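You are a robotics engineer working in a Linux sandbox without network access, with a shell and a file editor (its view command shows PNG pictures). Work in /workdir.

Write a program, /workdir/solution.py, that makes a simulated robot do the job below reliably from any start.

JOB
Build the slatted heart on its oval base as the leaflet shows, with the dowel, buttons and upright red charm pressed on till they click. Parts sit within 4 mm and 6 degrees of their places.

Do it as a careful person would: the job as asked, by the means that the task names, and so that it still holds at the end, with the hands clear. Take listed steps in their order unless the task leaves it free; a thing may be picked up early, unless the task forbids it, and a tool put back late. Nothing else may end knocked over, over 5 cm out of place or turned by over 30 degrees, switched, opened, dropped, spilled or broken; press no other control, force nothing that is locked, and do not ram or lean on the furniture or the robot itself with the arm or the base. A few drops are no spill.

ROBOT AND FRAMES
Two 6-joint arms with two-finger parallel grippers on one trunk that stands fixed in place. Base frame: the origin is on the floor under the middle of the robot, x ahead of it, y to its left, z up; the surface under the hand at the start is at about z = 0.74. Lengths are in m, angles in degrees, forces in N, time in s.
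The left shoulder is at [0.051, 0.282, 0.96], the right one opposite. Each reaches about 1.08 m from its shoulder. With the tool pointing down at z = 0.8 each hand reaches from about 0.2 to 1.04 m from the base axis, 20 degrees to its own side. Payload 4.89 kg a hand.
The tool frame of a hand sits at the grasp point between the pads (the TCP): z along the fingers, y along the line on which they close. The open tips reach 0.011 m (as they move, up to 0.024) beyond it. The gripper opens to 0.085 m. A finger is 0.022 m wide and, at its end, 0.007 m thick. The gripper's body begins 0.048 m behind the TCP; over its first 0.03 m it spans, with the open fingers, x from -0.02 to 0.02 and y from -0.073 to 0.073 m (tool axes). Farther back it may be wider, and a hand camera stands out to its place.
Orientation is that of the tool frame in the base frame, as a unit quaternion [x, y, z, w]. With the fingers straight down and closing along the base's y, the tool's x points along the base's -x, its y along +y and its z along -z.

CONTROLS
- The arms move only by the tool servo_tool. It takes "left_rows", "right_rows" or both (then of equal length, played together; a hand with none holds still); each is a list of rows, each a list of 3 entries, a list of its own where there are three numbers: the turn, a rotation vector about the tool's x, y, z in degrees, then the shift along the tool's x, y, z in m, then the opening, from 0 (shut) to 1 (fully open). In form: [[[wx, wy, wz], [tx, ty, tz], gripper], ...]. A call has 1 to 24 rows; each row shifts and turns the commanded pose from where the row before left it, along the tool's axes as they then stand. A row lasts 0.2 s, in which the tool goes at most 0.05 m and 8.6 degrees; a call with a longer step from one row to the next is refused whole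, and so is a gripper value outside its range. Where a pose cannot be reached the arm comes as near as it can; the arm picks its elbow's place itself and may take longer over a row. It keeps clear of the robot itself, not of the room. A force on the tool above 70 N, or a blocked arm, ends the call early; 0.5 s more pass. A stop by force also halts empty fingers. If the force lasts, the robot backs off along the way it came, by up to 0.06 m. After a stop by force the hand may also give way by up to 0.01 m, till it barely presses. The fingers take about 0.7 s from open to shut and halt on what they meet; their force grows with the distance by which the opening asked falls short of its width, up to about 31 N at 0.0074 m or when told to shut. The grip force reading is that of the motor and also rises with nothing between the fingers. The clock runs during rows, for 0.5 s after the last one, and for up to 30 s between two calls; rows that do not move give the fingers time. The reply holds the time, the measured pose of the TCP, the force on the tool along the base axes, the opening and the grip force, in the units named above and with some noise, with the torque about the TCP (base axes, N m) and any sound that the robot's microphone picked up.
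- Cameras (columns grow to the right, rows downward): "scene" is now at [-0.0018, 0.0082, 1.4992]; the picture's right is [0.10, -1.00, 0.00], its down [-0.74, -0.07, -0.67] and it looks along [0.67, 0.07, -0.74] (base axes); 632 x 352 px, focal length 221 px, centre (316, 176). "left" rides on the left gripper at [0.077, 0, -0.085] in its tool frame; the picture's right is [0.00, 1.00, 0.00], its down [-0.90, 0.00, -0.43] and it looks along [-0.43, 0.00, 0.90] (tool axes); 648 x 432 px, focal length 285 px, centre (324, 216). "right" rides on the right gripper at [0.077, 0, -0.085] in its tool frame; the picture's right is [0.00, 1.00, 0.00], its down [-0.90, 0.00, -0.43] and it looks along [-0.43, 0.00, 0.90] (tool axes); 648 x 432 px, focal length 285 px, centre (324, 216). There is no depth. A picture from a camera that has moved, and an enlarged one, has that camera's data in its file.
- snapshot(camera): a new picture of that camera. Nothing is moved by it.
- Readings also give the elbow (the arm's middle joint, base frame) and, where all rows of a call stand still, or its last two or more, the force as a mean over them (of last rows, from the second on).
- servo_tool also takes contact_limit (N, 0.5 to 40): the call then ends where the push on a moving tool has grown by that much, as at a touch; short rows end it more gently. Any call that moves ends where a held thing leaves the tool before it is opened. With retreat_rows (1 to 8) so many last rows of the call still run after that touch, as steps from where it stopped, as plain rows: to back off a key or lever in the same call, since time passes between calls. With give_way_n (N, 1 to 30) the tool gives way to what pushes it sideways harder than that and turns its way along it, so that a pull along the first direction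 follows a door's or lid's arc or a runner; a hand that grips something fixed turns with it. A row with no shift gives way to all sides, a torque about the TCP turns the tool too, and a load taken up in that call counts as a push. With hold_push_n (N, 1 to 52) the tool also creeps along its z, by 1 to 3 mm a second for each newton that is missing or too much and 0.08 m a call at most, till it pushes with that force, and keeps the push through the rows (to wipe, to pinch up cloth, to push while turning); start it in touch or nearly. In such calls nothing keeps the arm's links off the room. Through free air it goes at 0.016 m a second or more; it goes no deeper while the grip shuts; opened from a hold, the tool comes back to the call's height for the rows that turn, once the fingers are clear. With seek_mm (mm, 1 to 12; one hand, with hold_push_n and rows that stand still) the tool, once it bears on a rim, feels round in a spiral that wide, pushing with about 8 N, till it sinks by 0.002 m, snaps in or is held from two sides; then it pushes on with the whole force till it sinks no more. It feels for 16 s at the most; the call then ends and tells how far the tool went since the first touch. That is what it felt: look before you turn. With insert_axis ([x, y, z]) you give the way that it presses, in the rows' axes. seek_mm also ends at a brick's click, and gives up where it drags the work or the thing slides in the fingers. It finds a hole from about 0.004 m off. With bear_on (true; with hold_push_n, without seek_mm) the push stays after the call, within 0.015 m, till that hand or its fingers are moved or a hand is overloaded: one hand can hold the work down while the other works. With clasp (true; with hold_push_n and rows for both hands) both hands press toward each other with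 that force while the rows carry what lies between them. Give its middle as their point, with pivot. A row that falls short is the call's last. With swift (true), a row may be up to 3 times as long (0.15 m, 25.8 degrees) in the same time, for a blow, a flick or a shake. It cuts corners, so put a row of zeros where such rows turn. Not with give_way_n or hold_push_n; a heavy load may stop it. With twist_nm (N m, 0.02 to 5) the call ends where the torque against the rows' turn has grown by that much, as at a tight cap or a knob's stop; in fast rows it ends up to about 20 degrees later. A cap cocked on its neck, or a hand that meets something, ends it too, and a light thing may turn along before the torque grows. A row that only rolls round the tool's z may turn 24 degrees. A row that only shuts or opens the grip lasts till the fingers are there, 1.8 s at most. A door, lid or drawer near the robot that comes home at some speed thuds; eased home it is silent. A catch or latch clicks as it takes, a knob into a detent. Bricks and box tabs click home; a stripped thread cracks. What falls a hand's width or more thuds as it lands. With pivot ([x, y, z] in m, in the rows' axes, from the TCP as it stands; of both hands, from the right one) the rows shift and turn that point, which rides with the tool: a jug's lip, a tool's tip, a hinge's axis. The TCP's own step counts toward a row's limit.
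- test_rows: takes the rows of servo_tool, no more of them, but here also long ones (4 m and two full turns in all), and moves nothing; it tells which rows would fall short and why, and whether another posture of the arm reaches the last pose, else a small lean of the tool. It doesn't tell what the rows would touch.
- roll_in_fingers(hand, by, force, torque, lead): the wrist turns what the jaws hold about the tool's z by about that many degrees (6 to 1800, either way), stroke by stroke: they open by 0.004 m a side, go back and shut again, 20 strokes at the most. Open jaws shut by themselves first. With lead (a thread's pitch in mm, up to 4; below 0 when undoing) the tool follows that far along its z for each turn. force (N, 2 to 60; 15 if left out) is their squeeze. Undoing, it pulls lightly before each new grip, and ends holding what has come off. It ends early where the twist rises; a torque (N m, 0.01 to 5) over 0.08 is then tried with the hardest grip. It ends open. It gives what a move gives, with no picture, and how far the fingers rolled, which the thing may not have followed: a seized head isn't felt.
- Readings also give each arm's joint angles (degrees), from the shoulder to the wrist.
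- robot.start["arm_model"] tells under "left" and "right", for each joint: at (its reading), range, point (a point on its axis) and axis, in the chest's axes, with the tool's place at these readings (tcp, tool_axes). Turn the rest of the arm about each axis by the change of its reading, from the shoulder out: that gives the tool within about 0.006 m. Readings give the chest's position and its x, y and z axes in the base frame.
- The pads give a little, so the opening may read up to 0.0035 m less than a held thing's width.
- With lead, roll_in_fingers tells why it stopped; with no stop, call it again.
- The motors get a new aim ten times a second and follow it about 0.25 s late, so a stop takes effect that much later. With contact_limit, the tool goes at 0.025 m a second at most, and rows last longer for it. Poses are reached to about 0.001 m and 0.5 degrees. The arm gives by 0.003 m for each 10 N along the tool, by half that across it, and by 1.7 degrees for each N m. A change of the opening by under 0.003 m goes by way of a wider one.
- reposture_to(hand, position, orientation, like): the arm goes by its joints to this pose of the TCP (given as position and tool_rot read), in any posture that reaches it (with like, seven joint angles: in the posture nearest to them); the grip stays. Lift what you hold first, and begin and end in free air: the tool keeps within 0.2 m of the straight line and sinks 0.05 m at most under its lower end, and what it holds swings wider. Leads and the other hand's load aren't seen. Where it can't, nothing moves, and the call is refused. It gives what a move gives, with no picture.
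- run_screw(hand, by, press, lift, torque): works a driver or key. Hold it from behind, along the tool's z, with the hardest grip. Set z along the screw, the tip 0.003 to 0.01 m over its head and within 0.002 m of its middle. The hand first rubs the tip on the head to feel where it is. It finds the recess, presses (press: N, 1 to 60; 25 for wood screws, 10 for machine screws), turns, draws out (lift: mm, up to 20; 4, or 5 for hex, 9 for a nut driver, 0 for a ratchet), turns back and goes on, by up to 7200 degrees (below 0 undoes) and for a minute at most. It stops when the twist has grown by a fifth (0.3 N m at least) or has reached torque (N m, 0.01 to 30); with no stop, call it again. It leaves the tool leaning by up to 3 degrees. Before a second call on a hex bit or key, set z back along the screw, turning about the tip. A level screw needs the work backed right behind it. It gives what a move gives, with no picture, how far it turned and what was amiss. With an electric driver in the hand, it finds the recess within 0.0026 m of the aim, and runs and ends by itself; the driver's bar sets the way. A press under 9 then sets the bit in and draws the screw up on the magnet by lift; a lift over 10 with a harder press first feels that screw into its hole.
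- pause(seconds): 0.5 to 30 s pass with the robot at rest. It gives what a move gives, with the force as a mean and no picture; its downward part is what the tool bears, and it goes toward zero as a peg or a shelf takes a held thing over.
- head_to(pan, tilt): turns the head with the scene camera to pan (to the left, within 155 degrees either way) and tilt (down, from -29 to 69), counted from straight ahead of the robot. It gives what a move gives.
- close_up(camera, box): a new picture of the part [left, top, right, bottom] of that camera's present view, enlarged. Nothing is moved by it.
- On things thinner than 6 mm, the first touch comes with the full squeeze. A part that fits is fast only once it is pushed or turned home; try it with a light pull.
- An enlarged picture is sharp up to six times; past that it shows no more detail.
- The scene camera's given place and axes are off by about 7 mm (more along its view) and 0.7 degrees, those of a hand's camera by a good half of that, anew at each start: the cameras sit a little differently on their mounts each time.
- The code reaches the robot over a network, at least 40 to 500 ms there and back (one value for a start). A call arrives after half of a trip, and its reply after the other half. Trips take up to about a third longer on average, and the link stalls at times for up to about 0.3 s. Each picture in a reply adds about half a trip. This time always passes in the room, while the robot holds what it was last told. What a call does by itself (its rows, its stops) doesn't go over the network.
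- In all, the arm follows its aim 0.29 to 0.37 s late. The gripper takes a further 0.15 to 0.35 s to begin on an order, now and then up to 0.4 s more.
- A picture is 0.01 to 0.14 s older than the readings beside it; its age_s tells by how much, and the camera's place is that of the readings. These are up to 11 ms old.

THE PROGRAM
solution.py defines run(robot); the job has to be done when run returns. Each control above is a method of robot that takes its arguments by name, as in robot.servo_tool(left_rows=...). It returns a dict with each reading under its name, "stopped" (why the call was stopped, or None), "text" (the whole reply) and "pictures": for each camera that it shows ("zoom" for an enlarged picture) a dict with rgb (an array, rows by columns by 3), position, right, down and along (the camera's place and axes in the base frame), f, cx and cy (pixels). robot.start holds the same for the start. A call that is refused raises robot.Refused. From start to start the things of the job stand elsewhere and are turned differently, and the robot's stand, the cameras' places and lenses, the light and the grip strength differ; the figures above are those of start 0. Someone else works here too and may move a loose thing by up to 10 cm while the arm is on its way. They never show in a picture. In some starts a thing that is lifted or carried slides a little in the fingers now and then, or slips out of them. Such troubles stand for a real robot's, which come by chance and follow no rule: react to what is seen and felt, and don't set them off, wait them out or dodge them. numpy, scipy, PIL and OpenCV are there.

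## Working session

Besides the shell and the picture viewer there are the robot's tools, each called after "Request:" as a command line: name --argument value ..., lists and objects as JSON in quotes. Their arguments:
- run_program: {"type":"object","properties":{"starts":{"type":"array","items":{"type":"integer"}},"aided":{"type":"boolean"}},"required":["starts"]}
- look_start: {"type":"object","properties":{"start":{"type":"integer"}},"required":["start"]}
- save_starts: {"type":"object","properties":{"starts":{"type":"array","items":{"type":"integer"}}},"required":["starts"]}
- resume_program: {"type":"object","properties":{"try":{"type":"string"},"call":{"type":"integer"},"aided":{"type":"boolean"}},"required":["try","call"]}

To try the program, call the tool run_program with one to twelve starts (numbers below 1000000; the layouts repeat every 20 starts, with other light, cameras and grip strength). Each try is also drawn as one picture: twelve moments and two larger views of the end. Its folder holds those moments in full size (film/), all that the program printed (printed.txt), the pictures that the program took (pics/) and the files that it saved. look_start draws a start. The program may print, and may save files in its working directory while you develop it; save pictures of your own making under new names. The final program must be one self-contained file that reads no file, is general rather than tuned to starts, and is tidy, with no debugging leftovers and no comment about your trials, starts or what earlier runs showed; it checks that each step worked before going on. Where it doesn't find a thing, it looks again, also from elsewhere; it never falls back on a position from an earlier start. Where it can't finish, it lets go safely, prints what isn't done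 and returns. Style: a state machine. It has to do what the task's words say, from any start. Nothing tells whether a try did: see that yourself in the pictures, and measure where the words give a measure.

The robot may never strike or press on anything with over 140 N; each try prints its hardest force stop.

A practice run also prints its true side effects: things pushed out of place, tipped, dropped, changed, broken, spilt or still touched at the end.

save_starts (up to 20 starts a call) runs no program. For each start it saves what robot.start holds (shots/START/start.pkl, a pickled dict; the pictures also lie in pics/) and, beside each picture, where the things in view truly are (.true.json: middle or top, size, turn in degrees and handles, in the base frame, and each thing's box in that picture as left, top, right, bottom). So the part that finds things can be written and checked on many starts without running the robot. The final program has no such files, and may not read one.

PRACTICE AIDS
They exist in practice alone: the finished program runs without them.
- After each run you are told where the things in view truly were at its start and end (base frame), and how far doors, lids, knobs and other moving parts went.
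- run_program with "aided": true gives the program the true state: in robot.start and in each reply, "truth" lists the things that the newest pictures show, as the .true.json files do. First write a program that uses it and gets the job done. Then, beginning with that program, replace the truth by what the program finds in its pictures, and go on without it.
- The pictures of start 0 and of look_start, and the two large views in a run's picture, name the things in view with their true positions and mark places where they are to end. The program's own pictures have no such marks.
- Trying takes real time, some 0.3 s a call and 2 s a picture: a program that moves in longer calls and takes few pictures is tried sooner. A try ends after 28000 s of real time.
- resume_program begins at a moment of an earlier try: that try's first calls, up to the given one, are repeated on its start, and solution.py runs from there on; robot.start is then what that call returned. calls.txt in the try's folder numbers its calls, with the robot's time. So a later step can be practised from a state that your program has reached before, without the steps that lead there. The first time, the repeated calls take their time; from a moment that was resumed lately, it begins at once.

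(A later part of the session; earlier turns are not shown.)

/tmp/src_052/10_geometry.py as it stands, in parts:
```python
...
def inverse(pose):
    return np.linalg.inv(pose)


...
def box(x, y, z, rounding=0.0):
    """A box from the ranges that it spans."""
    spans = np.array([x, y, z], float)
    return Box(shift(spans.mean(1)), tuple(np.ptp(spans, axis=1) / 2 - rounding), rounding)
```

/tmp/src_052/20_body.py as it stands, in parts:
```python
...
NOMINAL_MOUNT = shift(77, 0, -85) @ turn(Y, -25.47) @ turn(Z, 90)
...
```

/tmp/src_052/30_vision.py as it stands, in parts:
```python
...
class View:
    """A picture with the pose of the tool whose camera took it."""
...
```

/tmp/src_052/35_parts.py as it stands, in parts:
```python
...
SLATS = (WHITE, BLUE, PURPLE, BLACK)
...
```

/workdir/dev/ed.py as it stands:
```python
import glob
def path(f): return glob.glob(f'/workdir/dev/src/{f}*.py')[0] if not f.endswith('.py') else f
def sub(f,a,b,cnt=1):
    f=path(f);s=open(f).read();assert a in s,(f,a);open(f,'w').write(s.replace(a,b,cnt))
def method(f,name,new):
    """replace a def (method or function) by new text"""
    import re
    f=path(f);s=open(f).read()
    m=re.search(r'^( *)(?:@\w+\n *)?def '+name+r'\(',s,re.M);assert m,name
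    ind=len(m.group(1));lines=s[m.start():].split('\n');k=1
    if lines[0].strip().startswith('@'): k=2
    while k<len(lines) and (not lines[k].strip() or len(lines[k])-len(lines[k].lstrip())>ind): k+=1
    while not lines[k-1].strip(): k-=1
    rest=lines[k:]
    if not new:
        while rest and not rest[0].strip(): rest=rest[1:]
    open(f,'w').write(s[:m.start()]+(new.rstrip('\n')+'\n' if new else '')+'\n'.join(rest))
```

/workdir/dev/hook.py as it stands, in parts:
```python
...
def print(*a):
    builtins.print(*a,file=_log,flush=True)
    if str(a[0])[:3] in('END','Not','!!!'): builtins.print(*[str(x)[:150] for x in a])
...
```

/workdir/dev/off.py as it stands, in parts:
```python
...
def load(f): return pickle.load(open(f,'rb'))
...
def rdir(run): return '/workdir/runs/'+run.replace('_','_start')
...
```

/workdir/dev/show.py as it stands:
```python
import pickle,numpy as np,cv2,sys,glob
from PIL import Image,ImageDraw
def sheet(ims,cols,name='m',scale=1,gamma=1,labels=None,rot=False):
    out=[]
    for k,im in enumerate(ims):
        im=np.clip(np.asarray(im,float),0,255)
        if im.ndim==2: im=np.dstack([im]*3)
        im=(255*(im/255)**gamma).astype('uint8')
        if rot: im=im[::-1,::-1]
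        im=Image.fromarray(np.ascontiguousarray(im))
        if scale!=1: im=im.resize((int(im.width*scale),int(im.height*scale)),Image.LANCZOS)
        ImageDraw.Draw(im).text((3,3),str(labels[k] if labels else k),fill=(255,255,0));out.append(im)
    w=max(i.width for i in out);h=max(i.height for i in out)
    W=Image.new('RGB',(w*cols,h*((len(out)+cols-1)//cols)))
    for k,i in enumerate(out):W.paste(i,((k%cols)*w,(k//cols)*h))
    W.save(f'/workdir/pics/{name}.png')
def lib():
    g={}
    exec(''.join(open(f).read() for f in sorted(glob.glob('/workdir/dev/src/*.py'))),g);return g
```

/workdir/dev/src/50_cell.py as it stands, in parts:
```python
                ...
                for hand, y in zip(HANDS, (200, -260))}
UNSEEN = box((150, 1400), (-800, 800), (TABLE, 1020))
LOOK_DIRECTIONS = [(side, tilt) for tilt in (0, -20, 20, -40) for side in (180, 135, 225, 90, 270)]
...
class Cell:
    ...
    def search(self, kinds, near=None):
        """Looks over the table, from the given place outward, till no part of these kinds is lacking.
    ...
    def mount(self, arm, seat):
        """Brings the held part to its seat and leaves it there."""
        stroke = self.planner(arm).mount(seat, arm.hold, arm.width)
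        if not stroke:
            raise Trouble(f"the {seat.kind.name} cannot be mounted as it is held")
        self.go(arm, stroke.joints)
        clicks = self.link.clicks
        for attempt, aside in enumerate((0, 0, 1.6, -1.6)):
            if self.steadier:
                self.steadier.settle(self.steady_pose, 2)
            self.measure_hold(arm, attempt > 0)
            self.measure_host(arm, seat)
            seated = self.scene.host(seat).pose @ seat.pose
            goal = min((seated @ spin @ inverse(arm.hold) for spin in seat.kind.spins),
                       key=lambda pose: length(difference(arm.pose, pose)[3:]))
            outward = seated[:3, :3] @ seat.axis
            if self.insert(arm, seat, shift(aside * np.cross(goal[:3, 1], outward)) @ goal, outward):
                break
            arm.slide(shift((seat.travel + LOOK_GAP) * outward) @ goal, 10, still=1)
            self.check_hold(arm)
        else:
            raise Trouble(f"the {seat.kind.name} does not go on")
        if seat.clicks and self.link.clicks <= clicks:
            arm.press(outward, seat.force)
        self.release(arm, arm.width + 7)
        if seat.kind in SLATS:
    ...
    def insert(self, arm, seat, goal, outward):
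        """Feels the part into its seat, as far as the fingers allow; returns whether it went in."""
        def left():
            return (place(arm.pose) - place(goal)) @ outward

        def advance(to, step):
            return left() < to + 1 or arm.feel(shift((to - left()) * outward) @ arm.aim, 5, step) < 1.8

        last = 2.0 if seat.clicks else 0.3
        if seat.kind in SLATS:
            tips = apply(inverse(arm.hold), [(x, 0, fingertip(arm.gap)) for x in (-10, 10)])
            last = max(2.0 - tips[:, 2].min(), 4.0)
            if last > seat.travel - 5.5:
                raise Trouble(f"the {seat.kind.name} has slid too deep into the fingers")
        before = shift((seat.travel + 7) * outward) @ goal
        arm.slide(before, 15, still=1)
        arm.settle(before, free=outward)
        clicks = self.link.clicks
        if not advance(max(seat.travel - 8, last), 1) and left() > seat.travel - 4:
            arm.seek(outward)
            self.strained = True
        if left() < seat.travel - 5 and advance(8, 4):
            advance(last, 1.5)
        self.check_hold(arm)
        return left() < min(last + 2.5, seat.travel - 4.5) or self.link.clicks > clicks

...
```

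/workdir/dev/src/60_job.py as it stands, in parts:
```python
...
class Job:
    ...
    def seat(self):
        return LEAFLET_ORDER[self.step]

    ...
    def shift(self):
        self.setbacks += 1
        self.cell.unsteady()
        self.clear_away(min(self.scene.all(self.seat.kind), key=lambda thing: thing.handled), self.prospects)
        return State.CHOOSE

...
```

```bash
cd /workdir; cat dev/src/39_planner.py dev/src/40_arm.py; cat dev/hook.py
```

```text
# ------------------------------------------------------------------- planning

APPROACH, LOOK_GAP = 60.0, 40.0
STUBBORN = 3
SHOVES = [(5, (0, 25, 45)), (3, (25, 45)), (1.8, (45,)), (1.2, (45, 60))]
PARKED = {hand: joints_for(hand, downward((380, y, 1190), 180, 0))[0] for hand, y in zip(HANDS, (400, -400))}
OTHER = dict(zip(HANDS, HANDS[::-1]))


def arm_balls(hand, joints, gap):
    """A whole arm as balls (x, y, z, radius) in the base frame."""
    poses, links = forward(hand, joints)
    tool = np.vstack([hand_balls(gap), finger_balls(gap)[::3]])
    return np.c_[np.vstack([links[0], carried(poses, tool)[0]]), np.r_[LINK_RADII, tool[:, 3]]]


@dataclass
class Stroke:
    """A checked straight way of the tool: its pose at the work and the posture to begin in."""
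    pose: np.ndarray
    joints: np.ndarray
    cost: float
    gap: float


@dataclass
class Plan:
    thing: Thing
    hand: str
    grip: Grip
    stroke: Stroke
    cost: float


def best_stroke(space, poses, way, fingers_meet, postures=(False,), like=None, limit=np.inf):
    """Of some tool poses, the one whose way is free and the easiest to reach, or None."""
    like = PARKED[space.hand] if like is None else like
    ways = np.array([way(pose) for pose in poses])
    options = []
    for flipped in postures:
        joints = joints_for(space.hand, ways, flipped).reshape(len(ways), -1, 6)
        effort = length((joints[:, 0] - like) * JOINT_COST) / 30 + 5 * flipped
        effort += np.maximum(np.abs(joints[..., 5]).max(1) - 155, 0) / 3 + np.maximum(28 - joints[..., 2].min(1), 0) / 2
        smooth = np.abs(np.diff(joints, axis=1)).max((1, 2)) < 40
        options += [(effort[k], poses[k], joints[k]) for k in np.flatnonzero(smooth)]
    best = None
    for effort, pose, joints in sorted(options, key=lambda option: option[0]):
        if effort >= (best.cost if best else limit):
            break
        room = space.room(joints, fingers_meet).min()
        cost = effort + 2.5 * max(0, 5 - room)
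        if room > 0.3 and cost < (best.cost if best else limit):
            best = Stroke(pose, joints[0], cost, space.gap)
    return best


def lowest_tip(pose, gap):
    return apply(pose, [(x, y * (gap / 2 + 7), fingertip(gap)) for x in (-11, 11) for y in (-1, 1)])[:, 2].min()


def reach_way(pose):
    return [pose @ shift(0, 0, -back) for back in (APPROACH, 35, 18, 7, 0)]


def pick_way(pose):
    return reach_way(pose) + [shift(0, 0, up) @ pose for up in (25, APPROACH)]


def put_way(pose):
    return pick_way(pose)[::-1]


class Planner:
    """Finds strokes for one arm among the scene's things, the other arm standing as given."""

    def __init__(self, scene, hand, other_arm=None):
        self.scene, self.hand = scene, hand
        self.other_arm = arm_balls(OTHER[hand], PARKED[OTHER[hand]], FULL_GAP) if other_arm is None else other_arm

    def space(self, gap, without=(), load=()):
        return Space(self.hand, gap, self.scene.obstacles(without), self.other_arm, load)

    def at_table(self, thing, poses, width, way, like=None, limit=np.inf):
        """The best stroke to take a thing from where it lies, or to leave it there."""
        level = self.scene.level(BUTTON, place(thing.pose))
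        poses = [pose for pose in poses if lowest_tip(pose, width) > level + 0.2]
        best = None
        for spare, penalty in ((11, 0), (6, 5)) if poses else ():
            space = self.space(min(width + spare, FULL_GAP), [thing])
            standing_up = [piece for piece in space.boxes if piece.top > level + 1]
            found = best_stroke(space, poses, way, standing_up, like=like, limit=(best.cost if best else limit) - penalty)
            if found:
                best, best.cost = found, found.cost + penalty
        return best

    def pick(self, thing, grip, like=None, limit=np.inf):
        poses = [thing.pose @ spin @ grip.pose for spin in thing.kind.spins]
        return self.at_table(thing, poses, grip.width, pick_way, like, limit)

    def put(self, thing, hold, width):
        """The best stroke to lay a thing down; it is let go a little above the face if the fingers reach past it."""
        poses = [thing.pose @ spin @ inverse(hold) for spin in thing.kind.spins]
        rise = self.scene.level(BUTTON, place(thing.pose)) + 0.6 - lowest_tip(poses[0], width)
        return self.at_table(thing, [shift(0, 0, max(rise, 0)) @ pose for pose in poses], width, put_way) if rise < 12 else None

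    def slide(self, thing, poses, offset, above):
        """The best stroke that sets the shut fingers down in one of the poses and moves them by the offset."""
        def way(pose):
            return [shift(0, 0, up) @ shift(share * offset) @ pose
                    for share, up in ((0, APPROACH), (0, 20), (0, 0), (0.3, 0), (0.6, 0), (1, 0), (1, APPROACH))]

        space = self.space(0, [thing])
        standing_up = [piece for piece in space.boxes if piece.top > above]
        room = room_around(carried(np.array(poses), space.fingers), space.fingers[:, 3], standing_up)
        poses = [pose for pose, free in zip(poses, room > 0.5) if free]
        return best_stroke(space, poses, way, standing_up) if poses else None

    def drag(self, thing, offset):
        """The best stroke to move a thing along with the fingers pressed on its top."""
        top = thing.boxes()[0].top
        poses = [grip((*thing.middle[:2], top + abs(tilt) / 6), side, tilt, 0).pose
                 for side in range(0, 360, 30) for tilt in (0, -15, 15, 30)]
        return self.slide(thing, poses, offset, top - 2)

    def shove(self, thing, offset, overlap, leans):
        """The best stroke to push a thing with the fingers' narrow side, which reaches past the
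        point of contact by the overlap. Leaning over the thing, they get into a narrow gap."""
        ahead, points = unit(offset), points_of(thing.layers())
        across, level = np.cross(Z, ahead), self.scene.level(BUTTON, thing.middle)
        poses = []
        for lean in np.radians(leans):
            flank, down = np.cos(lean) * ahead - np.sin(lean) * Z, -np.sin(lean) * ahead - np.cos(lean) * Z
            edge = points[np.argmin(points @ (flank - 0.02 * Z))] + overlap * down - ahead
            edge += across * ((thing.middle - edge) @ across) + max(level + 2 - edge[2], 0) * Z
            for way, aside in itertools.product((1, -1), (0, -3, 3)):
                poses.append(shift(edge + aside * across - 11 * flank - fingertip(0) * down))
                poses[-1][:3, :3] = np.c_[way * flank, way * np.cross(down, flank), down]
        return self.slide(thing, poses, offset, level + 1)

    def mount(self, seat, hold, width, like=None):
        """The best stroke that brings a part, held like this, to its seat."""
        seated = self.scene.host(seat).pose @ seat.pose
        outward = seated[:3, :3] @ seat.axis
        last = DEEP_GRIP + SLAT + 3 if seat.kind in SLATS else 0

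        def way(pose):
            ahead = [shift(out * outward) @ pose for out in np.linspace(seat.travel + LOOK_GAP, last, 6)]
            return ahead + [ahead[-1] @ shift(0, 0, -back) for back in (25, APPROACH)]

        poses = [seated @ spin @ inverse(hold) for spin in seat.kind.spins]
        space = self.space(width + 7)
        passed = self.scene.obstacles([self.scene.host(seat)]) if seat.kind is BEAD else space.boxes
        return best_stroke(space, poses, way, passed, (False, True), like)

    def steady(self):
        """The best stroke to take hold of the frame from behind."""
        frame = self.scene.find_built(FRAME)
        ideal = self.scene.stand.pose @ FRAME_SEAT.pose
        space = self.space(FULL_GAP - 3, [frame])
        found = []
        for grip in STEADYING_GRIPS:
            stroke = best_stroke(space, [ideal @ grip.pose], reach_way, [])
            found += [(stroke.cost + grip.cost, stroke)] if stroke else []
        return min(found, key=lambda option: option[0])[1] if found else None

    def unhook(self, slat, seat, peg_x, like):
        """The best plan to take a slat that hangs from one peg, with a grip just beyond that peg if there is one."""
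        plans = []
        for grip, mount in self.mountable(seat):
            stroke = grip.cost < SHALLOW_COST and best_stroke(
                self.space(grip.width + 11), [slat.pose @ grip.pose], reach_way, [], (False, True), like)
            if stroke:
                cost = grip.cost + mount.cost + stroke.cost + abs(grip.pose[0, 3] - 1.7 * peg_x) / 3
                plans.append(Plan(slat, self.hand, grip, stroke, cost))
        return min(plans, key=lambda plan: plan.cost, default=None)

    def mountable(self, seat):
        """The grips with which the part can be mounted, each with that stroke, best first."""
        pairs = [(grip, self.mount(seat, inverse(grip.pose), grip.width)) for grip in seat.kind.grips]
        return sorted((pair for pair in pairs if pair[1]), key=lambda pair: pair[0].cost + pair[1].cost)

    def fetch(self, thing, mountable, like=None):
        """The best plan to pick a thing up with one of these grips, or None."""
        best = None
        for grip, mount in mountable:
            spent = grip.cost + mount.cost
            stroke = self.pick(thing, grip, like, best.cost - spent if best else np.inf)
            if stroke:
                best = Plan(thing, self.hand, grip, stroke, spent + stroke.cost)
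        return best

    def look_at(self, point, distance, directions):
        """A free posture from which the camera sees the point, from the first direction that has one."""
        space = self.space(FULL_GAP)
        for side, tilt in directions:
            ray = place(NOMINAL_MOUNT) + distance * turn(Y, -12)[:3, 2]
            joints = joints_for(self.hand, downward(point, side, tilt) @ shift(-ray))[0]
            if not np.isnan(joints).any() and joints[2] > 20 and space.room(joints)[0] > 15:
                return joints
        return None


def planner_for(scene, hand, seat):
    """The planner for mounting a part with this hand, the other steadying the frame if need be."""
    if not seat.in_front:
        return Planner(scene, hand)
    hold = Planner(scene, OTHER[hand]).steady()
    return hold and Planner(scene, hand, arm_balls(OTHER[hand], joints_for(OTHER[hand], hold.pose)[0], 68))


class Prospects:
    """The ways in which the hands could fetch and mount the part for one seat."""

    def __init__(self, scene, seat):
        self.scene, self.seat, self.known = scene, seat, {}

    def grips(self, hand):
        if hand not in self.known:
            planner = planner_for(self.scene, hand, self.seat)
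            self.known[hand] = planner, planner.mountable(self.seat) if planner else []
        return self.known[hand]

    def best(self, things, first_hand=None, enough=np.inf):
        """The best plan for any of the things; the second hand counts if the first has none that is easy enough."""
        first_hand = first_hand or ("left" if self.seat.kind in SLATS else "right")
        found = []
        for penalty, hand in ((0, first_hand), (5, OTHER[first_hand])):
            planner, options = self.grips(hand)
            plans = [planner.fetch(thing, options) for thing in things] if options else []
            found += [(plan.cost + penalty - 5 * plan.thing.quality, plan) for plan in plans if plan]
            if found and min(cost for cost, _ in found) < enough:
                break
        return min(found, key=lambda option: option[0])[1] if found else None


def workable(scene, site):
    """Whether the arms can do the hardest steps on a heart that stands near this site."""
    for number, hand, drift in ((5, "left", (14, 6)), (16, "right", (-6, -6)), (17, "right", (14, -6)), (4, "right", (0, 0)),
                                (8, "left", (-6, 6)), (9, "right", (14, -6)), (15, "right", (0, 0))):
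        seat = LEAFLET_ORDER[number]
        planner = planner_for(scene.with_heart(finished_heart(shift(*drift, 0) @ site)[:number], []), hand, seat)
        if not planner or not any(planner.mount(seat, inverse(grip.pose), grip.width) for grip in seat.kind.grips):
            return False
    return True


def choose_site(scene, stand):
    """A pose for the stand between the trays, its heart facing the robot."""
    stuck = [thing for thing in scene.loose if thing.handled >= STUBBORN and thing is not stand]
    fixed = [piece for thing in (*scene.trays, scene.leaflet, *stuck) for piece in thing.boxes()]
    others = np.array([place(thing.pose) for thing in scene.loose if thing is not stand])
    outline = oval(0, 3)
    sites = np.array([flat(x, y, TABLE, yaw) for x in np.arange(scene.edge + 72, scene.high[0] - 40, 15)
                      for y in np.arange(*(tray.pose[1, 3] for tray in scene.trays), 8) for yaw in range(-110, -69, 10)])
    room = room_around(carried(sites, outline), np.zeros(len(outline)), fixed)
    crowd = np.clip(3 - cdist(sites[:, :3, 3], others) / 55, 0, 1).sum(1)
    ideal = np.clip(scene.edge + 150, 550, 600)
    costs = [abs(site[0, 3] - ideal) / 18 + abs(heading(site) + 90) / 5 for site in sites] + crowd + np.maximum(25 - room, 0) / 3
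    for k in [k for k in np.argsort(costs) if room[k] > 7][:600:3]:
        if workable(scene, sites[k]):
            return sites[k]
    raise Trouble("there is no room to build between the trays")


def outline_of(thing):
    return np.vstack([piece.balls() for piece in thing.boxes()])


def room_for(thing, boxes):
    outline = outline_of(thing)
    return room_around(outline[None, :, :3], outline[:, 3], boxes)[0]


def blocked(scene, site):
    """Whether a part that could not be moved lies on the site."""
    return any(thing.handled >= STUBBORN and room_for(thing, Thing(STAND, site).boxes()) < 7
               for thing in scene.loose if thing.kind is not STAND)


def in_the_way(scene, site):
    """The loose parts that lie on this site, or could not be fetched in their turn for the stand on it."""
    whole = finished_heart(site)
    loose = [thing for thing in scene.loose if thing.kind is not STAND]
    for kind in (*SLATS, FRAME, CHARM, BEAD, BUTTON):
        step = max(k for k, seat in enumerate(LEAFLET_ORDER) if seat.kind is kind)
        prospects = Prospects(scene.with_heart(whole[:step], loose), LEAFLET_ORDER[step])
        for thing in scene.all(kind):
            if thing.handled < STUBBORN and length(place(thing.pose) - place(site)) < 280:
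                if room_for(thing, whole[0].boxes()) < 14 or not prospects.best([thing]):
                    yield thing, prospects


def ways_out(scene, thing):
    """Offsets by which a thing can slide to where it has more room, the shortest first."""
    level = scene.level(thing.kind, place(thing.pose))
    boxes = [piece for piece in scene.obstacles([thing]) if piece.top > level + 1]
    scant = min(room_for(thing, boxes), 2) - 0.5
    tray = min(scene.trays, key=lambda tray: length(place(tray.pose) - thing.middle))
    for distance in (20, 35, 55, 80):
        ways = [(offset, [room_for(Thing(thing.kind, shift(share * offset) @ thing.pose), boxes)
< truncated lines 301-349 >
...se(self):
        pose = shift(1000 * np.array(self.reading("position")))
        pose[:3, :3] = Rotation.from_quat(self.reading("tool_rot")).as_matrix()
        return pose

    @property
    def joints(self):
        return np.delete(self.reading("joint angles"), 2)

    @property
    def gap(self):
        return 1000 * self.reading("finger_gap")

    @property
    def force(self):
        return np.array(self.link.last.get(f"{self.hand}_mean force") or self.reading("wrist_force"))

    def balls(self):
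        return arm_balls(self.hand, self.joints, self.gap)

    def follow(self, poses, still=0, **options):
        """Plays the poses as rows; returns why the robot stopped early, or None."""
        poses = list(poses)
        poses += [poses[-1] if poses else self.aim] * still
        for first in range(0, len(poses), 24):
            rows = []
            for pose in poses[first:first + 24]:
                step = difference(self.aim, pose)
                rows.append([step[3:].round(5).tolist(), (step[:3] / 1000).round(7).tolist(),
                             float(self.opening / FULL_GAP)])
                self.aim = pose
            reply = self.link.call("servo_tool", **{f"{self.hand}_rows": rows}, **options)
            astray = difference(self.aim, self.pose)
            fell_short = length(astray[:3]) > 15 or length(astray[3:]) > 6
            if fell_short or "hold_push_n" in options or "give_way_n" in options:
                self.aim = self.pose
            if reply["stopped"] or fell_short:
                return reply["stopped"] or FELL_SHORT
        return None

    def slide(self, goal, step=45.0, still=0, **options):
        return self.follow(straight(self.aim, goal, step), still, **options)

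    def lift(self, rise, step=30.0):
        return self.slide(shift(0, 0, rise) @ self.aim, step)

    def set_gap(self, gap):
        """Opens no wider than the forearm leaves room for: else the arm would swing to another posture."""
        while gap > self.gap + 9 and room_to_itself(*forward(self.hand, self.joints), hand_balls(gap))[0] < -3:
            gap -= 4
        self.opening = float(np.clip(gap, 0, FULL_GAP))
        self.follow([], still=1)

    def settle(self, goal, within=0.4, free=None):
        """Corrects the pose by the readings; the direction named free does not count."""
        for _ in range(4):
            miss = place(goal) - place(self.pose)
            if free is not None:
                miss -= free * (miss @ free)
            if length(miss) < within and length(difference(self.pose, goal)[3:]) < 0.5:
                break
            self.aim = self.pose
            self.slide(goal, still=1)
        self.aim = self.pose

    def feel(self, goal, limit, step):
        """Creeps toward the goal till something pushes back; returns how far it fell short."""
        ahead = unit(place(goal) - place(self.aim))
        self.slide(goal, step, contact_limit=limit)
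        return (place(goal) - place(self.pose)) @ ahead

    def seek(self, outward):
        """Bears on what is ahead and feels round for the way in; then yields till nothing is strained."""
        self.follow([], still=3, hold_push_n=8, seek_mm=3, insert_axis=(-outward @ self.aim[:3, :3]).tolist())
        if length(self.force) > 3.5:
            self.follow([], still=8, give_way_n=1.5)

    def press(self, outward, force):
        """Pushes on in small steps till something clicks or holds with this force."""
        clicks = self.link.clicks
        for _ in range(12):
            self.slide(shift(-1.3 * outward) @ self.aim, 1, still=3)
            if self.link.clicks > clicks or self.force @ outward > force:
                break

    def take(self, kind, hold, grip):
        """Notes what the fingers have shut on; they centre it and square it up."""
        nearest = min((hold @ spin for spin in kind.spins),
                      key=lambda pose: length(difference(pose, inverse(grip.pose))[3:]))
        slip = difference(np.eye(4), nearest @ grip.pose) * (1, 0, 1, 0, 1, 0)
        self.held, self.hold = kind, nudge(slip) @ inverse(grip.pose)
        self.width, self.held_gap = grip.width, self.gap

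    def travel(self, path):
        """Goes through the postures; returns why the robot stopped early, or None."""
        path = [path[0], *(posture for a, b in zip(path, path[1:]) for posture in legs(a, b)[1:])]
        rows = []
        for start, end in zip(path, path[1:]):
            if start[4] * end[4] < 0:
                stopped, rows = self.follow(rows, still=1) or self.swing_wrist(end), []
                if stopped:
                    return stopped
                continue
            joints = between([start, end], 0.5)
            poses, last = forward(self.hand, joints)[0], 0
            for k in range(1, len(joints)):
                step = difference(poses[last], poses[k])
                far = length(step[:3]) > 36 or length(step[3:]) > 6.5 or np.abs(joints[k] - joints[last]).max() > 9
                if far or k == len(joints) - 1:
                    rows += straight(rows[-1] if rows else self.aim, poses[k], 48, 8.4)
                    last = k
        return self.follow(rows, still=1)

    def swing_wrist(self, joints):
        """Takes the wrist through its straight position, which rows cannot do."""
        pose = forward(self.hand, joints)[0][0]
        reply = self.link.call(
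            "reposture_to", hand=self.hand, position=(place(pose) / 1000).tolist(),
            orientation=Rotation.from_matrix(pose[:3, :3]).as_quat().tolist(),
            like=np.insert(joints, 2, 0).tolist())
        self.aim = self.pose if reply["stopped"] else pose
        return reply["stopped"]

    def view(self, points=None, border=0.0):
        """A picture from the hand's camera, enlarged to the points if there are any."""
        if points is None:
            picture = self.link.picture("snapshot", self.hand, camera=self.hand)
        else:
            window = window_around(self.pose @ self.mount, self.link.lens[self.hand], points, border)
            picture = self.link.picture("close_up", "zoom", camera=self.hand, box=window)
        axes = np.array([picture["right"], picture["down"], picture["along"]]).T
        tool = self.pose
        tool[:3, :3] = Rotation.from_matrix(axes).as_matrix() @ NOMINAL_MOUNT[:3, :3].T
        return View(picture, tool, self.mount, self.gap)

    def calibrate(self):
        """Finds how the camera sits on the hand from the look of its own fingers."""
        sights = []
        for gap in (17, 50, FULL_GAP):
            self.set_gap(gap)
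            self.follow([], still=1)
            view = self.view(apply(self.pose, [(11, -50, -25), (11, 50, -25), (11, 0, 26), (10, 0, -54)]), 9)
            view.camera = NOMINAL_MOUNT
            sights.append((view, gripper_edges(view.gap), None))
        best = max((fit(sights, shift(depth * NOMINAL_MOUNT[:3, 2]), (5, 5, 5, 0.4, 0.4, 0.4), search=8)
                    for depth in (-7, -2, 2, 7)), key=lambda found: found.support)
        if best.support > 0.75:
            self.mount = inverse(best.pose) @ NOMINAL_MOUNT
        return best.support > 0.75


class Link:
    """The connection to the robot: its newest readings, and how many joints it has heard
    snap shut and not pop open again."""

    def __init__(self, robot):
        self.robot, self.last, self.clicks = robot, robot.start, 0
        self.lens = {hand: robot.start["pictures"][hand] for hand in HANDS}
        self.arms = {hand: Arm(self, hand) for hand in HANDS}

    def call(self, control, **arguments):
        self.last = self.ask(control, arguments)
        if self.last["stopped"]:
            for arm in self.arms.values():
                arm.aim = arm.pose
        return self.last

    def picture(self, control, name, **arguments):
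        return self.ask(control, arguments)["pictures"][name]

    def ask(self, control, arguments):
        try:
            reply = getattr(self.robot, control)(**arguments)
        except self.robot.Refused as refusal:
            raise Trouble(f"{control} was refused: {refusal}") from refusal
        heard = str(reply.get("heard", ""))
        self.clicks += heard.count("snap") - heard.count("pop")
        return reply




# ---- dev hooks
import pickle,time as _time,os,sys
np.set_printoptions(precision=2,suppress=True,linewidth=220)
import builtins
_log=open('log.txt','w')
def print(*a):
    builtins.print(*a,file=_log,flush=True)
    if str(a[0])[:3] in('END','Not','!!!'): builtins.print(*[str(x)[:150] for x in a])
LOG=[];NCALL=[0];JOB=[None]
def vdict(v): return dict(rgb=v.rgb.astype('uint8'),f=v.f,centre=v.centre,tool=v.tool,camera=v.camera,gap=v.gap)
_call=Link.call
def call(self,control,**a):
    NCALL[0]+=1;r=_call(self,control,**a)
    h='left' if 'left_rows' in a or a.get('hand')=='left' else 'right'
    for k in r:
        if 'out of reach' in k: print('   SHORT',NCALL[0],r[k],r['left_joint angles'],r['right_joint angles'])
    if len(a.get(h+'_rows',[]))==1 and not any(a[h+'_rows'][0][0]+a[h+'_rows'][0][1]) and r[h+'_grip_force']>8: print('   gap',round(a[h+'_rows'][0][2]*85,1),'->',r[h+'_finger_gap'])
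    if 'contact_limit' in a or r['stopped'] or r.get('heard') or 'hold_push_n' in a or 'give_way_n' in a:
        print(f"   #{NCALL[0]} t{r['time']} {h[0]} n{len(a.get(h+'_rows',[]))} p",np.array(r[h+'_position'])*1000,'F',r[h+'_wrist_force'],'g',r[h+'_finger_gap'],r.get('heard',''),(r['stopped'] or '')[:18].replace('stopped in','STOP'),(r['stopped'] or '').split(':')[-1][:60] if 'as much as' not in (r['stopped'] or 'as much as') else '','| o',np.array(r[OTHER[h]+'_position'])*1000)
    return r
Link.call=call
_pic=Link.picture
def pic(self,*a,**k):
    NCALL[0]+=1;c=self.clicks;r=_pic(self,*a,**k)
    if c!=self.clicks: print('   SOUND in a picture call',self.clicks-c)
    return r
Link.picture=pic
_fit=fit;NF=[0];_seen={}
def fit(sights,guess,spread,search=0.0,reach=1.5):
    r=_fit(sights,guess,spread,search,reach)
    if QUIET[0]: return r
    k=1;who=sys._getframe(1).f_code.co_name
    while who in('<genexpr>','<listcomp>'): k+=1;who=sys._getframe(k).f_code.co_name
    return r if who in('examine','hanging') else report(who,sights,guess,spread,r)
def report(who,sights,guess,spread,r):
    if who in('calibrate','find_trays','find_leaflet'): return r
    NF[0]+=1
    print(f'  fit{NF[0]} #{NCALL[0]} {who} s{r.support:.2f} d',difference(guess,r.pose),'at',place(r.pose).round(1))
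    v,layers,cover=sights[-1];im=(255*(v.rgb.clip(0,255)/255)**.75).astype('uint8')
    P,N=outline_samples(v,layers,r.pose,cover)
    if len(P):
        px=v.project(apply(r.pose,P));m,c=nearest_edges(cv2.GaussianBlur(v.rgb,(0,0),.9),px,N,3)
        for p,mm,cc in zip(px,m,c): im[int(round(p[1])),int(round(p[0]))]=(0,255,0) if abs(mm)<1.2 and cc>4 else (255,0,255)
    if globals().get('KEEP',True) and (not _seen.get('v') is v):
        pickle.dump(dict(view=vdict(v),cover=None if cover is None else np.packbits(cover>0),guess=guess,pose=r.pose,layers=pack(layers),spread=spread),open(f'v{NF[0]:03d}.pkl','wb'))
    _seen['v']=v
    cv2.imwrite(f'f{NF[0]:03d}_{who}.jpg',im[...,::-1],[1,92])
    return r
def pack(layers): return [([(type(s).__name__,s.__dict__) for s in l.shapes],l.pose,l.counts) for l in layers]
def kind_name(k): return k and k.name
KINDS={k.name:k for k in(*PARTS,HOLDER,DOWEL,STAND,*globals().get('ODD_KINDS',()))}
def dump(job,state):
    c=job.cell;s=c.scene
    return dict(clicks=c.link.clicks,fastened=[(LEAFLET_ORDER.index(q),a.hand,p) for q,a,p in job.fastened],call=NCALL[0],state=state,step=job.step,site=job.site,steadier=c.steadier and c.steadier.hand,arm=job.arm and job.arm.hand,
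      arms={h:dict(aim=a.aim,opening=a.opening,mount=a.mount,held=kind_name(a.held),hold=a.hold,width=a.width,held_gap=a.held_gap) for h,a in c.arms.items()},
      lens={h:dict(f=l['f'],cx=l['cx'],cy=l['cy']) for h,l in c.link.lens.items()},
      scene=s and dict(trays=[t.pose for t in s.trays],leaflet=s.leaflet.pose,edge=s.edge,dih=s.dowel_in_holder,loose=[(t.kind.name,t.pose,t.quality) for t in s.loose],built=[(t.kind.name,t.pose) for t in s.built]))
def wrap_state(name):
    f=getattr(Job,name)
    def g(self):
        t=_time.process_time()
        if name=='choose':
            LOG.append(dump(self,name));pickle.dump(LOG,open('states.pkl','wb'))
        print(f"== {name} step {self.step} #{NCALL[0]} t{self.cell.link.last['time']} cpu{t:.0f}")
        return f(self)
    setattr(Job,name,g)
for _s in State:
    if _s is not State.DONE and hasattr(Job,_s.name.lower()): wrap_state(_s.name.lower())
_mf=Cell.misfit
def mf(self,*a):
    r=_mf(self,*a);print('misfit',r and np.round(r,1));return r
Cell.misfit=mf
_tw=Cell.twist
def tw(self,*a):
    r=_tw(self,*a);print('twist',r);return r
Cell.twist=tw
_uh=Cell.unhook
def uh(self,*a):
    r=_uh(self,*a);print('unhook',r);return r
Cell.unhook=uh
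_pu=Planner.unhook
def pu(self,slat,seat,x,like):
    r=_pu(self,slat,seat,x,like);print('hangs',x,difference(self.scene.host(seat).pose@seat.pose,slat.pose),r and (place(r.grip.pose),r.cost));return r
Planner.unhook=pu
_sh=shows_hole
def shows_hole(view,point):
    print('hole',np.round(np.divide(*(pick_out(view.rgb, view.project(point + at_height(circle(radius), 0))).mean() for radius in (1.3, 5))),2));return _sh(view,point)
_bf=best_fit;QUIET=[0]
def best_fit(sights,guesses,spread,search):
    QUIET[0]+=1
    try: r=_bf(sights,guesses,spread,search)
    finally: QUIET[0]-=1
    return report(sys._getframe(1).f_code.co_name,sights,guesses[0],spread,r)
def restore(robot,d):
    robot.start['pictures']={h:dict(d['lens'][h],rgb=np.zeros((432,648,3))) for h in HANDS}
    if 'left_position' not in robot.start: robot.start.update(robot.pause(seconds=.5),pictures=robot.start['pictures'])
    job=Job(robot);c=job.cell;NCALL[0]=d['call']
    for h,a in c.arms.items():
        a.__dict__.update(d['arms'][h]);a.held=KINDS.get(a.held)
    q=d['scene'];s=c.scene=Scene([Thing(TRAY,p) for p in q['trays']],q['leaflet'],q.get('edge',q['trays'][0][0,3]-208));s.dowel_in_holder=q['dih']
    s.loose=[Thing(KINDS[n],p,k) for n,p,k in q['loose']];s.built=[Thing(KINDS[n],p) for n,p in q['built']]
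    job.step,job.site=d['step'],d['site'];job.clicks_due=c.link.clicks=d.get('clicks',0);job.fastened=[(LEAFLET_ORDER[k],c.arms[h],p) for k,h,p in d.get('fastened',[])];c.steadier=c.arms.get(d['steadier']);job.arm=c.arms.get(d['arm']);c.steady_pose=c.steadier and c.steadier.pose
    return job
def run(robot):
    if globals().get('RESUME'):
        import base64
        job=restore(robot,pickle.loads(base64.b64decode(RESUME)));job.run(State.CHOOSE)
    else:
        job=Job(robot)
        try: job.run()
        except Exception:
            import traceback;print(traceback.format_exc());print('!!! crash')
    print('END step',job.step,'clicks',job.cell.link.clicks,'calls',NCALL[0],'t',job.cell.link.last['time'])
```

```bash
cd /workdir; sed -n 296,329p dev/src/39_planner.py; grep -n "misfit" runs/05[23]_start*/log.txt | awk -F'[][]' '{print $2}' | awk '{print int($1*2)/2, int($2)}' | sort | uniq -c | sort -k2 -n | head -40; grep -n "locate\|examine\|== \|Could" runs/054_start74/log.txt | sed -n '/step 6/,$p' | cut -c1-150 | head -70
```

```text
    boxes = [piece for piece in scene.obstacles([thing]) if piece.top > level + 1]
    scant = min(room_for(thing, boxes), 2) - 0.5
    tray = min(scene.trays, key=lambda tray: length(place(tray.pose) - thing.middle))
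    for distance in (20, 35, 55, 80):
        ways = [(offset, [room_for(Thing(thing.kind, shift(share * offset) @ thing.pose), boxes)
                          for share in np.linspace(0, 1, distance // 6 + 1)])
                for offset in at_height(circle(distance, count=16), 0) @ tray.pose[:3, :3].T]
        for offset, rooms in sorted(ways, key=lambda way: -way[1][-1]):
            if min(rooms) > scant and thing.middle[0] + offset[0] > scene.edge + 30:
                yield offset


def free_spots(scene, thing, rest=0):
    """Poses in which the thing could lie well clear of everything, the handiest first."""
    kind = thing.kind
    outline = outline_of(Thing(kind, np.eye(4)))
    handy = place(scene.trays[kind in SLATS].pose) * (1, 0.8, 1) - (40, 0, 0)
    handy[0] = np.clip(handy[0], 480, 680)
    spots = [flat(x, y, scene.level(kind, (x, y, TABLE)), yaw - 90)
             for x in np.arange(scene.edge + 50, scene.high[0], 30) for y in np.arange(scene.low[1] - 80, scene.high[1], 30)
             for yaw in kind.headings(rest, 45)]
    spots.sort(key=lambda spot: length(place(spot) - handy) + length(place(spot) - place(thing.pose)) / 2
               + abs(wrap(heading(spot) + 90)) / 4)
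    levels = np.array([spot[2, 3] for spot in spots])
    spots = np.array(spots) @ kind.rests[rest]
    points = carried(spots, outline)
    room = np.zeros(len(spots))
    for level in np.unique(levels):
        room[levels == level] = room_around(points[levels == level], outline[:, 3],
                                            [piece for piece in scene.obstacles([thing]) if piece.top > level + 1])
    room[(points[..., 0].min(1) < scene.edge + 25) | (levels > TABLE + 15)] = 0
    return [*spots[room > 26], *spots[(room > 12) & (room <= 26)]]


      2 -4 0
      1 -3.5 0
      1 -3 0
      1 -1 1
      5 -1 0
      1 -0.5 -3
      1 -0.5 2
      5 -0.5 -1
     17 -0.5 0
      2 0 -9
      8 0 1
     11 0 -1
    266 0 0
      1 0.5 1
      3 0.5 -1
     82 0.5 0
      2 1 -1
     29 1 0
      1 1.5 1
     10 1.5 0
      4 2 0
      3 2.5 0
      2 4.5 0
121:== choose step 6 #264 t444.6 cpu25
122:== fetch step 6 #264 t444.6 cpu26
123:  fit41 #269 locate s1.00 d [-2.59 -1.15 -0.    0.    0.   -2.23] at [493.3 315.2 753. ]
126:== mount step 6 #276 t467.8 cpu27
128:Could not put the part in its place: the blue slat is not where it was.
129:== recover step 6 #277 t468.9 cpu27
130:== choose step 6 #280 t474.1 cpu28
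131:== fetch step 6 #280 t474.1 cpu29
132:  fit42 #283 locate s0.99 d [ 1.86 -0.56 -0.    0.    0.    1.23] at [508.2 323.1 753. ]
135:== mount step 6 #293 t495.3 cpu29
137:Could not put the part in its place: the blue slat is not where it was.
138:== recover step 6 #294 t498.3 cpu30
139:== choose step 6 #297 t503.2 cpu31
140:== shift step 6 #297 t503.2 cpu32
141:  fit43 #303 locate s0.57 d [ 4.51  0.14  0.    0.   -0.    2.74] at [437.9 232.3 753. ]
142:  fit44 #307 examine s0.89 d [-0.17  0.58 -0.06  6.35 -0.14 -0.  ] at [438.2 230.  746. ]
143:  fit45 #310 locate s0.77 d [-1.45  0.28 -0.   -0.   -0.   -0.37] at [439.2 233.  753. ]
147:  fit46 #319 locate s0.78 d [ -0.03 -17.12  -0.     0.    -0.    -0.38] at [425.1 222.7 753. ]
148:== choose step 6 #319 t544.3 cpu35
149:== shift step 6 #319 t544.3 cpu36
150:  fit47 #322 locate s0.50 d [-8.7   0.12 -0.   -0.    0.    0.32] at [432.1 227.9 753. ]
151:  fit48 #326 examine s0.89 d [-4.08  0.01 -0.25  0.04 -0.48 -0.03] at [437.  230.1 746.2]
152:Could not lay a part so that it can be gripped for mounting: the blue slat is not where it was.
153:== recover step 6 #326 t555.6 cpu38
154:== choose step 6 #328 t558.2 cpu39
155:== shift step 6 #328 t558.2 cpu40
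156:  fit49 #330 locate s0.58 d [ 2.29 -0.41 -0.   -0.    0.    2.31] at [438.  232.2 753. ]
157:  fit50 #334 examine s0.90 d [-0.02  0.05 -0.01  0.65 -0.08 -0.01] at [436.5 229.7 747.2]
158:Could not lay a part so that it can be gripped for mounting: the blue slat cannot be moved.
159:== recover step 6 #334 t566.9 cpu47
160:== choose step 6 #334 t566.9 cpu47
161:== shift step 6 #334 t566.9 cpu48
162:  fit51 #336 locate s0.85 d [-0.01  0.15 -0.   -0.    0.    0.02] at [436.6 229.6 747.2]
163:Could not lay a part so that it can be gripped for mounting: the blue slat cannot be moved.
164:== recover step 6 #336 t575.2 cpu53
165:== choose step 6 #336 t575.2 cpu53
166:== shift step 6 #336 t575.2 cpu54
167:  fit52 #338 locate s0.86 d [-0.04 -0.04 -0.   -0.    0.    0.  ] at [436.6 229.7 747.2]
168:Could not lay a part so that it can be gripped for mounting: the blue slat cannot be moved.
169:== recover step 6 #338 t582.3 cpu60
170:== choose step 6 #338 t582.3 cpu60
171:== shift step 6 #338 t582.3 cpu61
172:  fit53 #340 locate s0.86 d [ 0.03  0.18 -0.   -0.    0.    0.  ] at [436.7 229.5 747.2]
173:Could not lay a part so that it can be gripped for mounting: the blue slat cannot be moved.
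174:== give_up step 6 #340 t590.9 cpu65
```

```bash
cd /workdir; ls runs/054_start74/pics | sed -n 55,120p | tr '\n' ' '; cat dev/sm.sh; cat dev/ms.py; cat dev/inj1.py; cat runs/054_start74/printed.txt | tail -30 | cut -c1-220
```

```text
153_zoom.json 153_zoom.png 166_zoom.json 166_zoom.png 168_zoom.json 168_zoom.png 170_zoom.json 170_zoom.png 172_zoom.json 172_zoom.png 176_right.json 176_right.png 179_zoom.json 179_zoom.png 192_zoom.json 192_zoom.png 193_zoom.json 193_zoom.png 194_zoom.json 194_zoom.png 209_zoom.json 209_zoom.png 212_zoom.json 212_zoom.png 216_zoom.json 216_zoom.png 229_zoom.json 229_zoom.png 230_zoom.json 230_zoom.png 231_zoom.json 231_zoom.png 244_zoom.json 244_zoom.png 248_zoom.json 248_zoom.png 261_zoom.json 261_zoom.png 278_zoom.json 278_zoom.png 279_zoom.json 279_zoom.png 280_zoom.json 280_zoom.png 304_zoom.json 304_zoom.png 310_zoom.json 310_zoom.png 321_left.json 321_left.png 325_zoom.json 325_zoom.png 340_left.json 340_left.png 346_zoom.json 346_zoom.png 348_zoom.json 348_zoom.png 350_zoom.json 350_zoom.png 353_zoom.json 353_zoom.png 363_zoom.json 363_zoom.png 366_zoom.json 366_zoom.png #!/bin/bash
# sm.sh RUN : troubles per start
for d in /workdir/runs/$1_*; do echo "## $(basename $d) $(grep ^END $d/log.txt)"; awk '/^== /{s=$4} /^Could|Error|thud|left the tool|^Not/{print "  s" s, $0}' $d/log.txt | sed 's/ p \[.*\] F \[.*\] g / /; s/| o \[.*//' | cut -c1-140 | uniq -c | head -${2:-8}; done
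# ms.py RUN n1 n2 ... -> montage of fit overlays
import sys,glob;sys.path.insert(0,'/workdir/dev')
from show import *
run='/workdir/runs/'+sys.argv[1].replace('_','_start');a=sys.argv[2:];sc=1
if '.' in a[0]: sc=float(a.pop(0))
fs=[glob.glob(f'{run}/f{int(n):03d}_*')[0] for n in a]
sheet([np.array(Image.open(f)) for f in fs],min(len(fs),2 if sc>.7 else 3 if sc>.5 else 4),scale=sc,labels=[f.split('/')[-1] for f in fs])
# ---- injected faults: lost clicks, offset slats, one-peg slats
import random
INJ=dict(done=set())
_ins=Cell.insert
def ins(self,arm,seat,goal,outward):
    k=LEAFLET_ORDER.index(seat)
    if seat.kind in SLATS and k not in INJ['done']:
        INJ['done'].add(k);seated=self.scene.host(seat).pose@seat.pose
        if k==INJ['hang']:
            x=random.choice((-27,27));print('INJECT one peg',x)
            m=seated@shift(x,0,0)@turn(Z,np.sign(x)*(14 if k!=8 else 9))@shift(-x,0,0)@inverse(seated)
            goal=m@goal
        else:
            d=random.choice((-1,1))*random.uniform(1.5,2.6);print('INJECT offset',d)
            goal=shift(0,0,d)@goal
    return _ins(self,arm,seat,goal,outward)
Cell.insert=ins
_ch=Job.choose
def ch(self):
    if 'hang' not in INJ: INJ['hang']=random.choice((5,6,7,8));INJ['pop']=random.choice((1,3,5,7))
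    if self.step==INJ['pop'] and 'p' not in INJ['done']:
        INJ['done'].add('p');self.cell.link.clicks-=1;print('INJECT pop')
    if self.step==11 and 'q' not in INJ['done']:
        INJ['done'].add('q');self.cell.link.clicks-=1;print('INJECT pop')
    if self.step==11 and self.cell.link.clicks>=self.clicks_due: return State.GIVE_UP
    return _ch(self)
Job.choose=ch
Not done: blue slat, purple slat, black slat, button, button, button, button, button, button, button, button, charm.
END step 6 clicks 1 calls 341 t 598.0
```

```bash
cd /workdir; cat > /tmp/e1.py <<'E'
exec(open('/workdir/dev/ed.py').read())
sub('50','''        for attempt, aside in enumerate((0, 0, 1.6, -1.6)):
''','''        for attempt, (along, across) in enumerate(AIM_OFFSETS):
''')
sub('50','''            if self.insert(arm, seat, shift(aside * np.cross(goal[:3, 1], outward)) @ goal, outward):
''','''            offset = along * goal[:3, 1] + across * np.cross(goal[:3, 1], outward)
            if self.insert(arm, seat, shift(offset) @ goal, outward):
''')
sub('50','''UNSEEN = box(''','''AIM_OFFSETS = ((0, 0), (0, 0), (1.6, 0), (-1.6, 0), (0, 1.6), (0, -1.6))
UNSEEN = box(''')
sub('50','''        if not advance(max(seat.travel - 8, last), 1) and left() > seat.travel - 4:
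''','''        if not advance(max(seat.travel - 8, last), 1) and left() > seat.travel - 4 and seat.kind not in SLATS:
''')
E
python3 /tmp/e1.py; grep -n "misfit" runs/05[23]_start*/log.txt | grep -v None | python3 -c "
import sys,re
for l in sys.stdin:
    m=re.search(r'\[(.*)\]',l)
    if m:
        v=[float(x) for x in m.group(1).split()]
        if len(v)==2 and (abs(v[0])>1.9 or abs(v[1])>2.5): print(l.strip())
"; python3 dev/ms.py 054_74 0.6 43 44 45 46 48 50
```

```text
Traceback (most recent call last):
  File "<string>", line 6, in <module>
    v=[float(x) for x in m.group(1).split()]
       ~~~~~^^^
ValueError: could not convert string to float: ']'
```

View /workdir/pics/m.png

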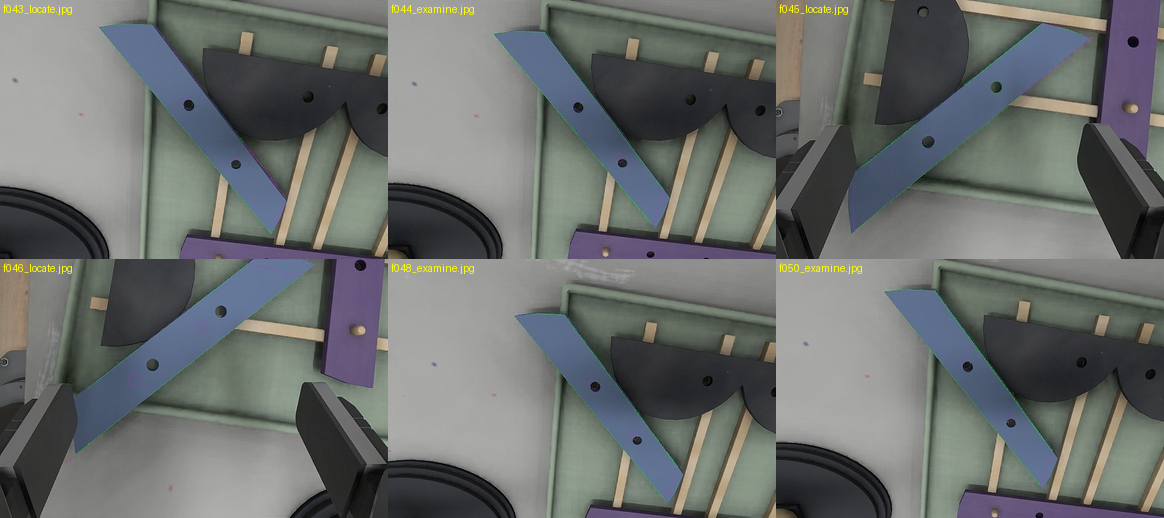

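```bash
cd /workdir; cat >> dev/off.py <<'E'

def picview(run,name,hand,mount):
    f=f'{rdir(run)}/pics/{name}.png';j=json.load(open(f[:-3]+'json'));j['rgb']=np.array(Image.open(f).convert('RGB'))
    cam=shift(1000*np.array(j['position']));cam[:3,:3]=Rotation.from_matrix(np.array([j['right'],j['down'],j['along']]).T).as_matrix()
    return View(j,cam@inverse(NOMINAL_MOUNT),mount,85)
E
ls runs/054_start74/pics | grep png | tail -22 | tr '\n' ' '; ls runs/054_start74 | grep -v "^f0\|^v0"; grep -a -i "blue" runs/054_start74/*.txt | grep -v "log.txt\|printed" | cut -c1-250 | head; tail -5 runs/054_start74/calls.txt | cut -c1-200; grep -n "misfit" runs/05[23]_start*/log.txt | grep -v "None\|fit[0-9]" | awk -F'[][]' '{split($2,a," "); if (a[1]>1.9||a[2]>2.5) print}'
```

```text
279_zoom.png 280_zoom.png 304_zoom.png 310_zoom.png 321_left.png 325_zoom.png 340_left.png 346_zoom.png 348_zoom.png 350_zoom.png 353_zoom.png 363_zoom.png 366_zoom.png 368_zoom.png 370_zoom.png 372_left.png 375_zoom.png 377_zoom.png 379_zoom.png 381_zoom.png 383_zoom.png 385_zoom.png calls.txt
film
film.png
log.txt
pics
printed.txt
solution.py
states.pkl
337 582.3 s servo_tool
338 582.4 s close_up
339 590.9 s servo_tool
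340 591.0 s close_up
341 598.0 s servo_tool
runs/053_start69/log.txt:22:misfit [2.2 0.5]
runs/053_start69/log.txt:321:misfit [2.4 0.3]
runs/053_start76/log.txt:28:misfit [2.5 0.5]
```

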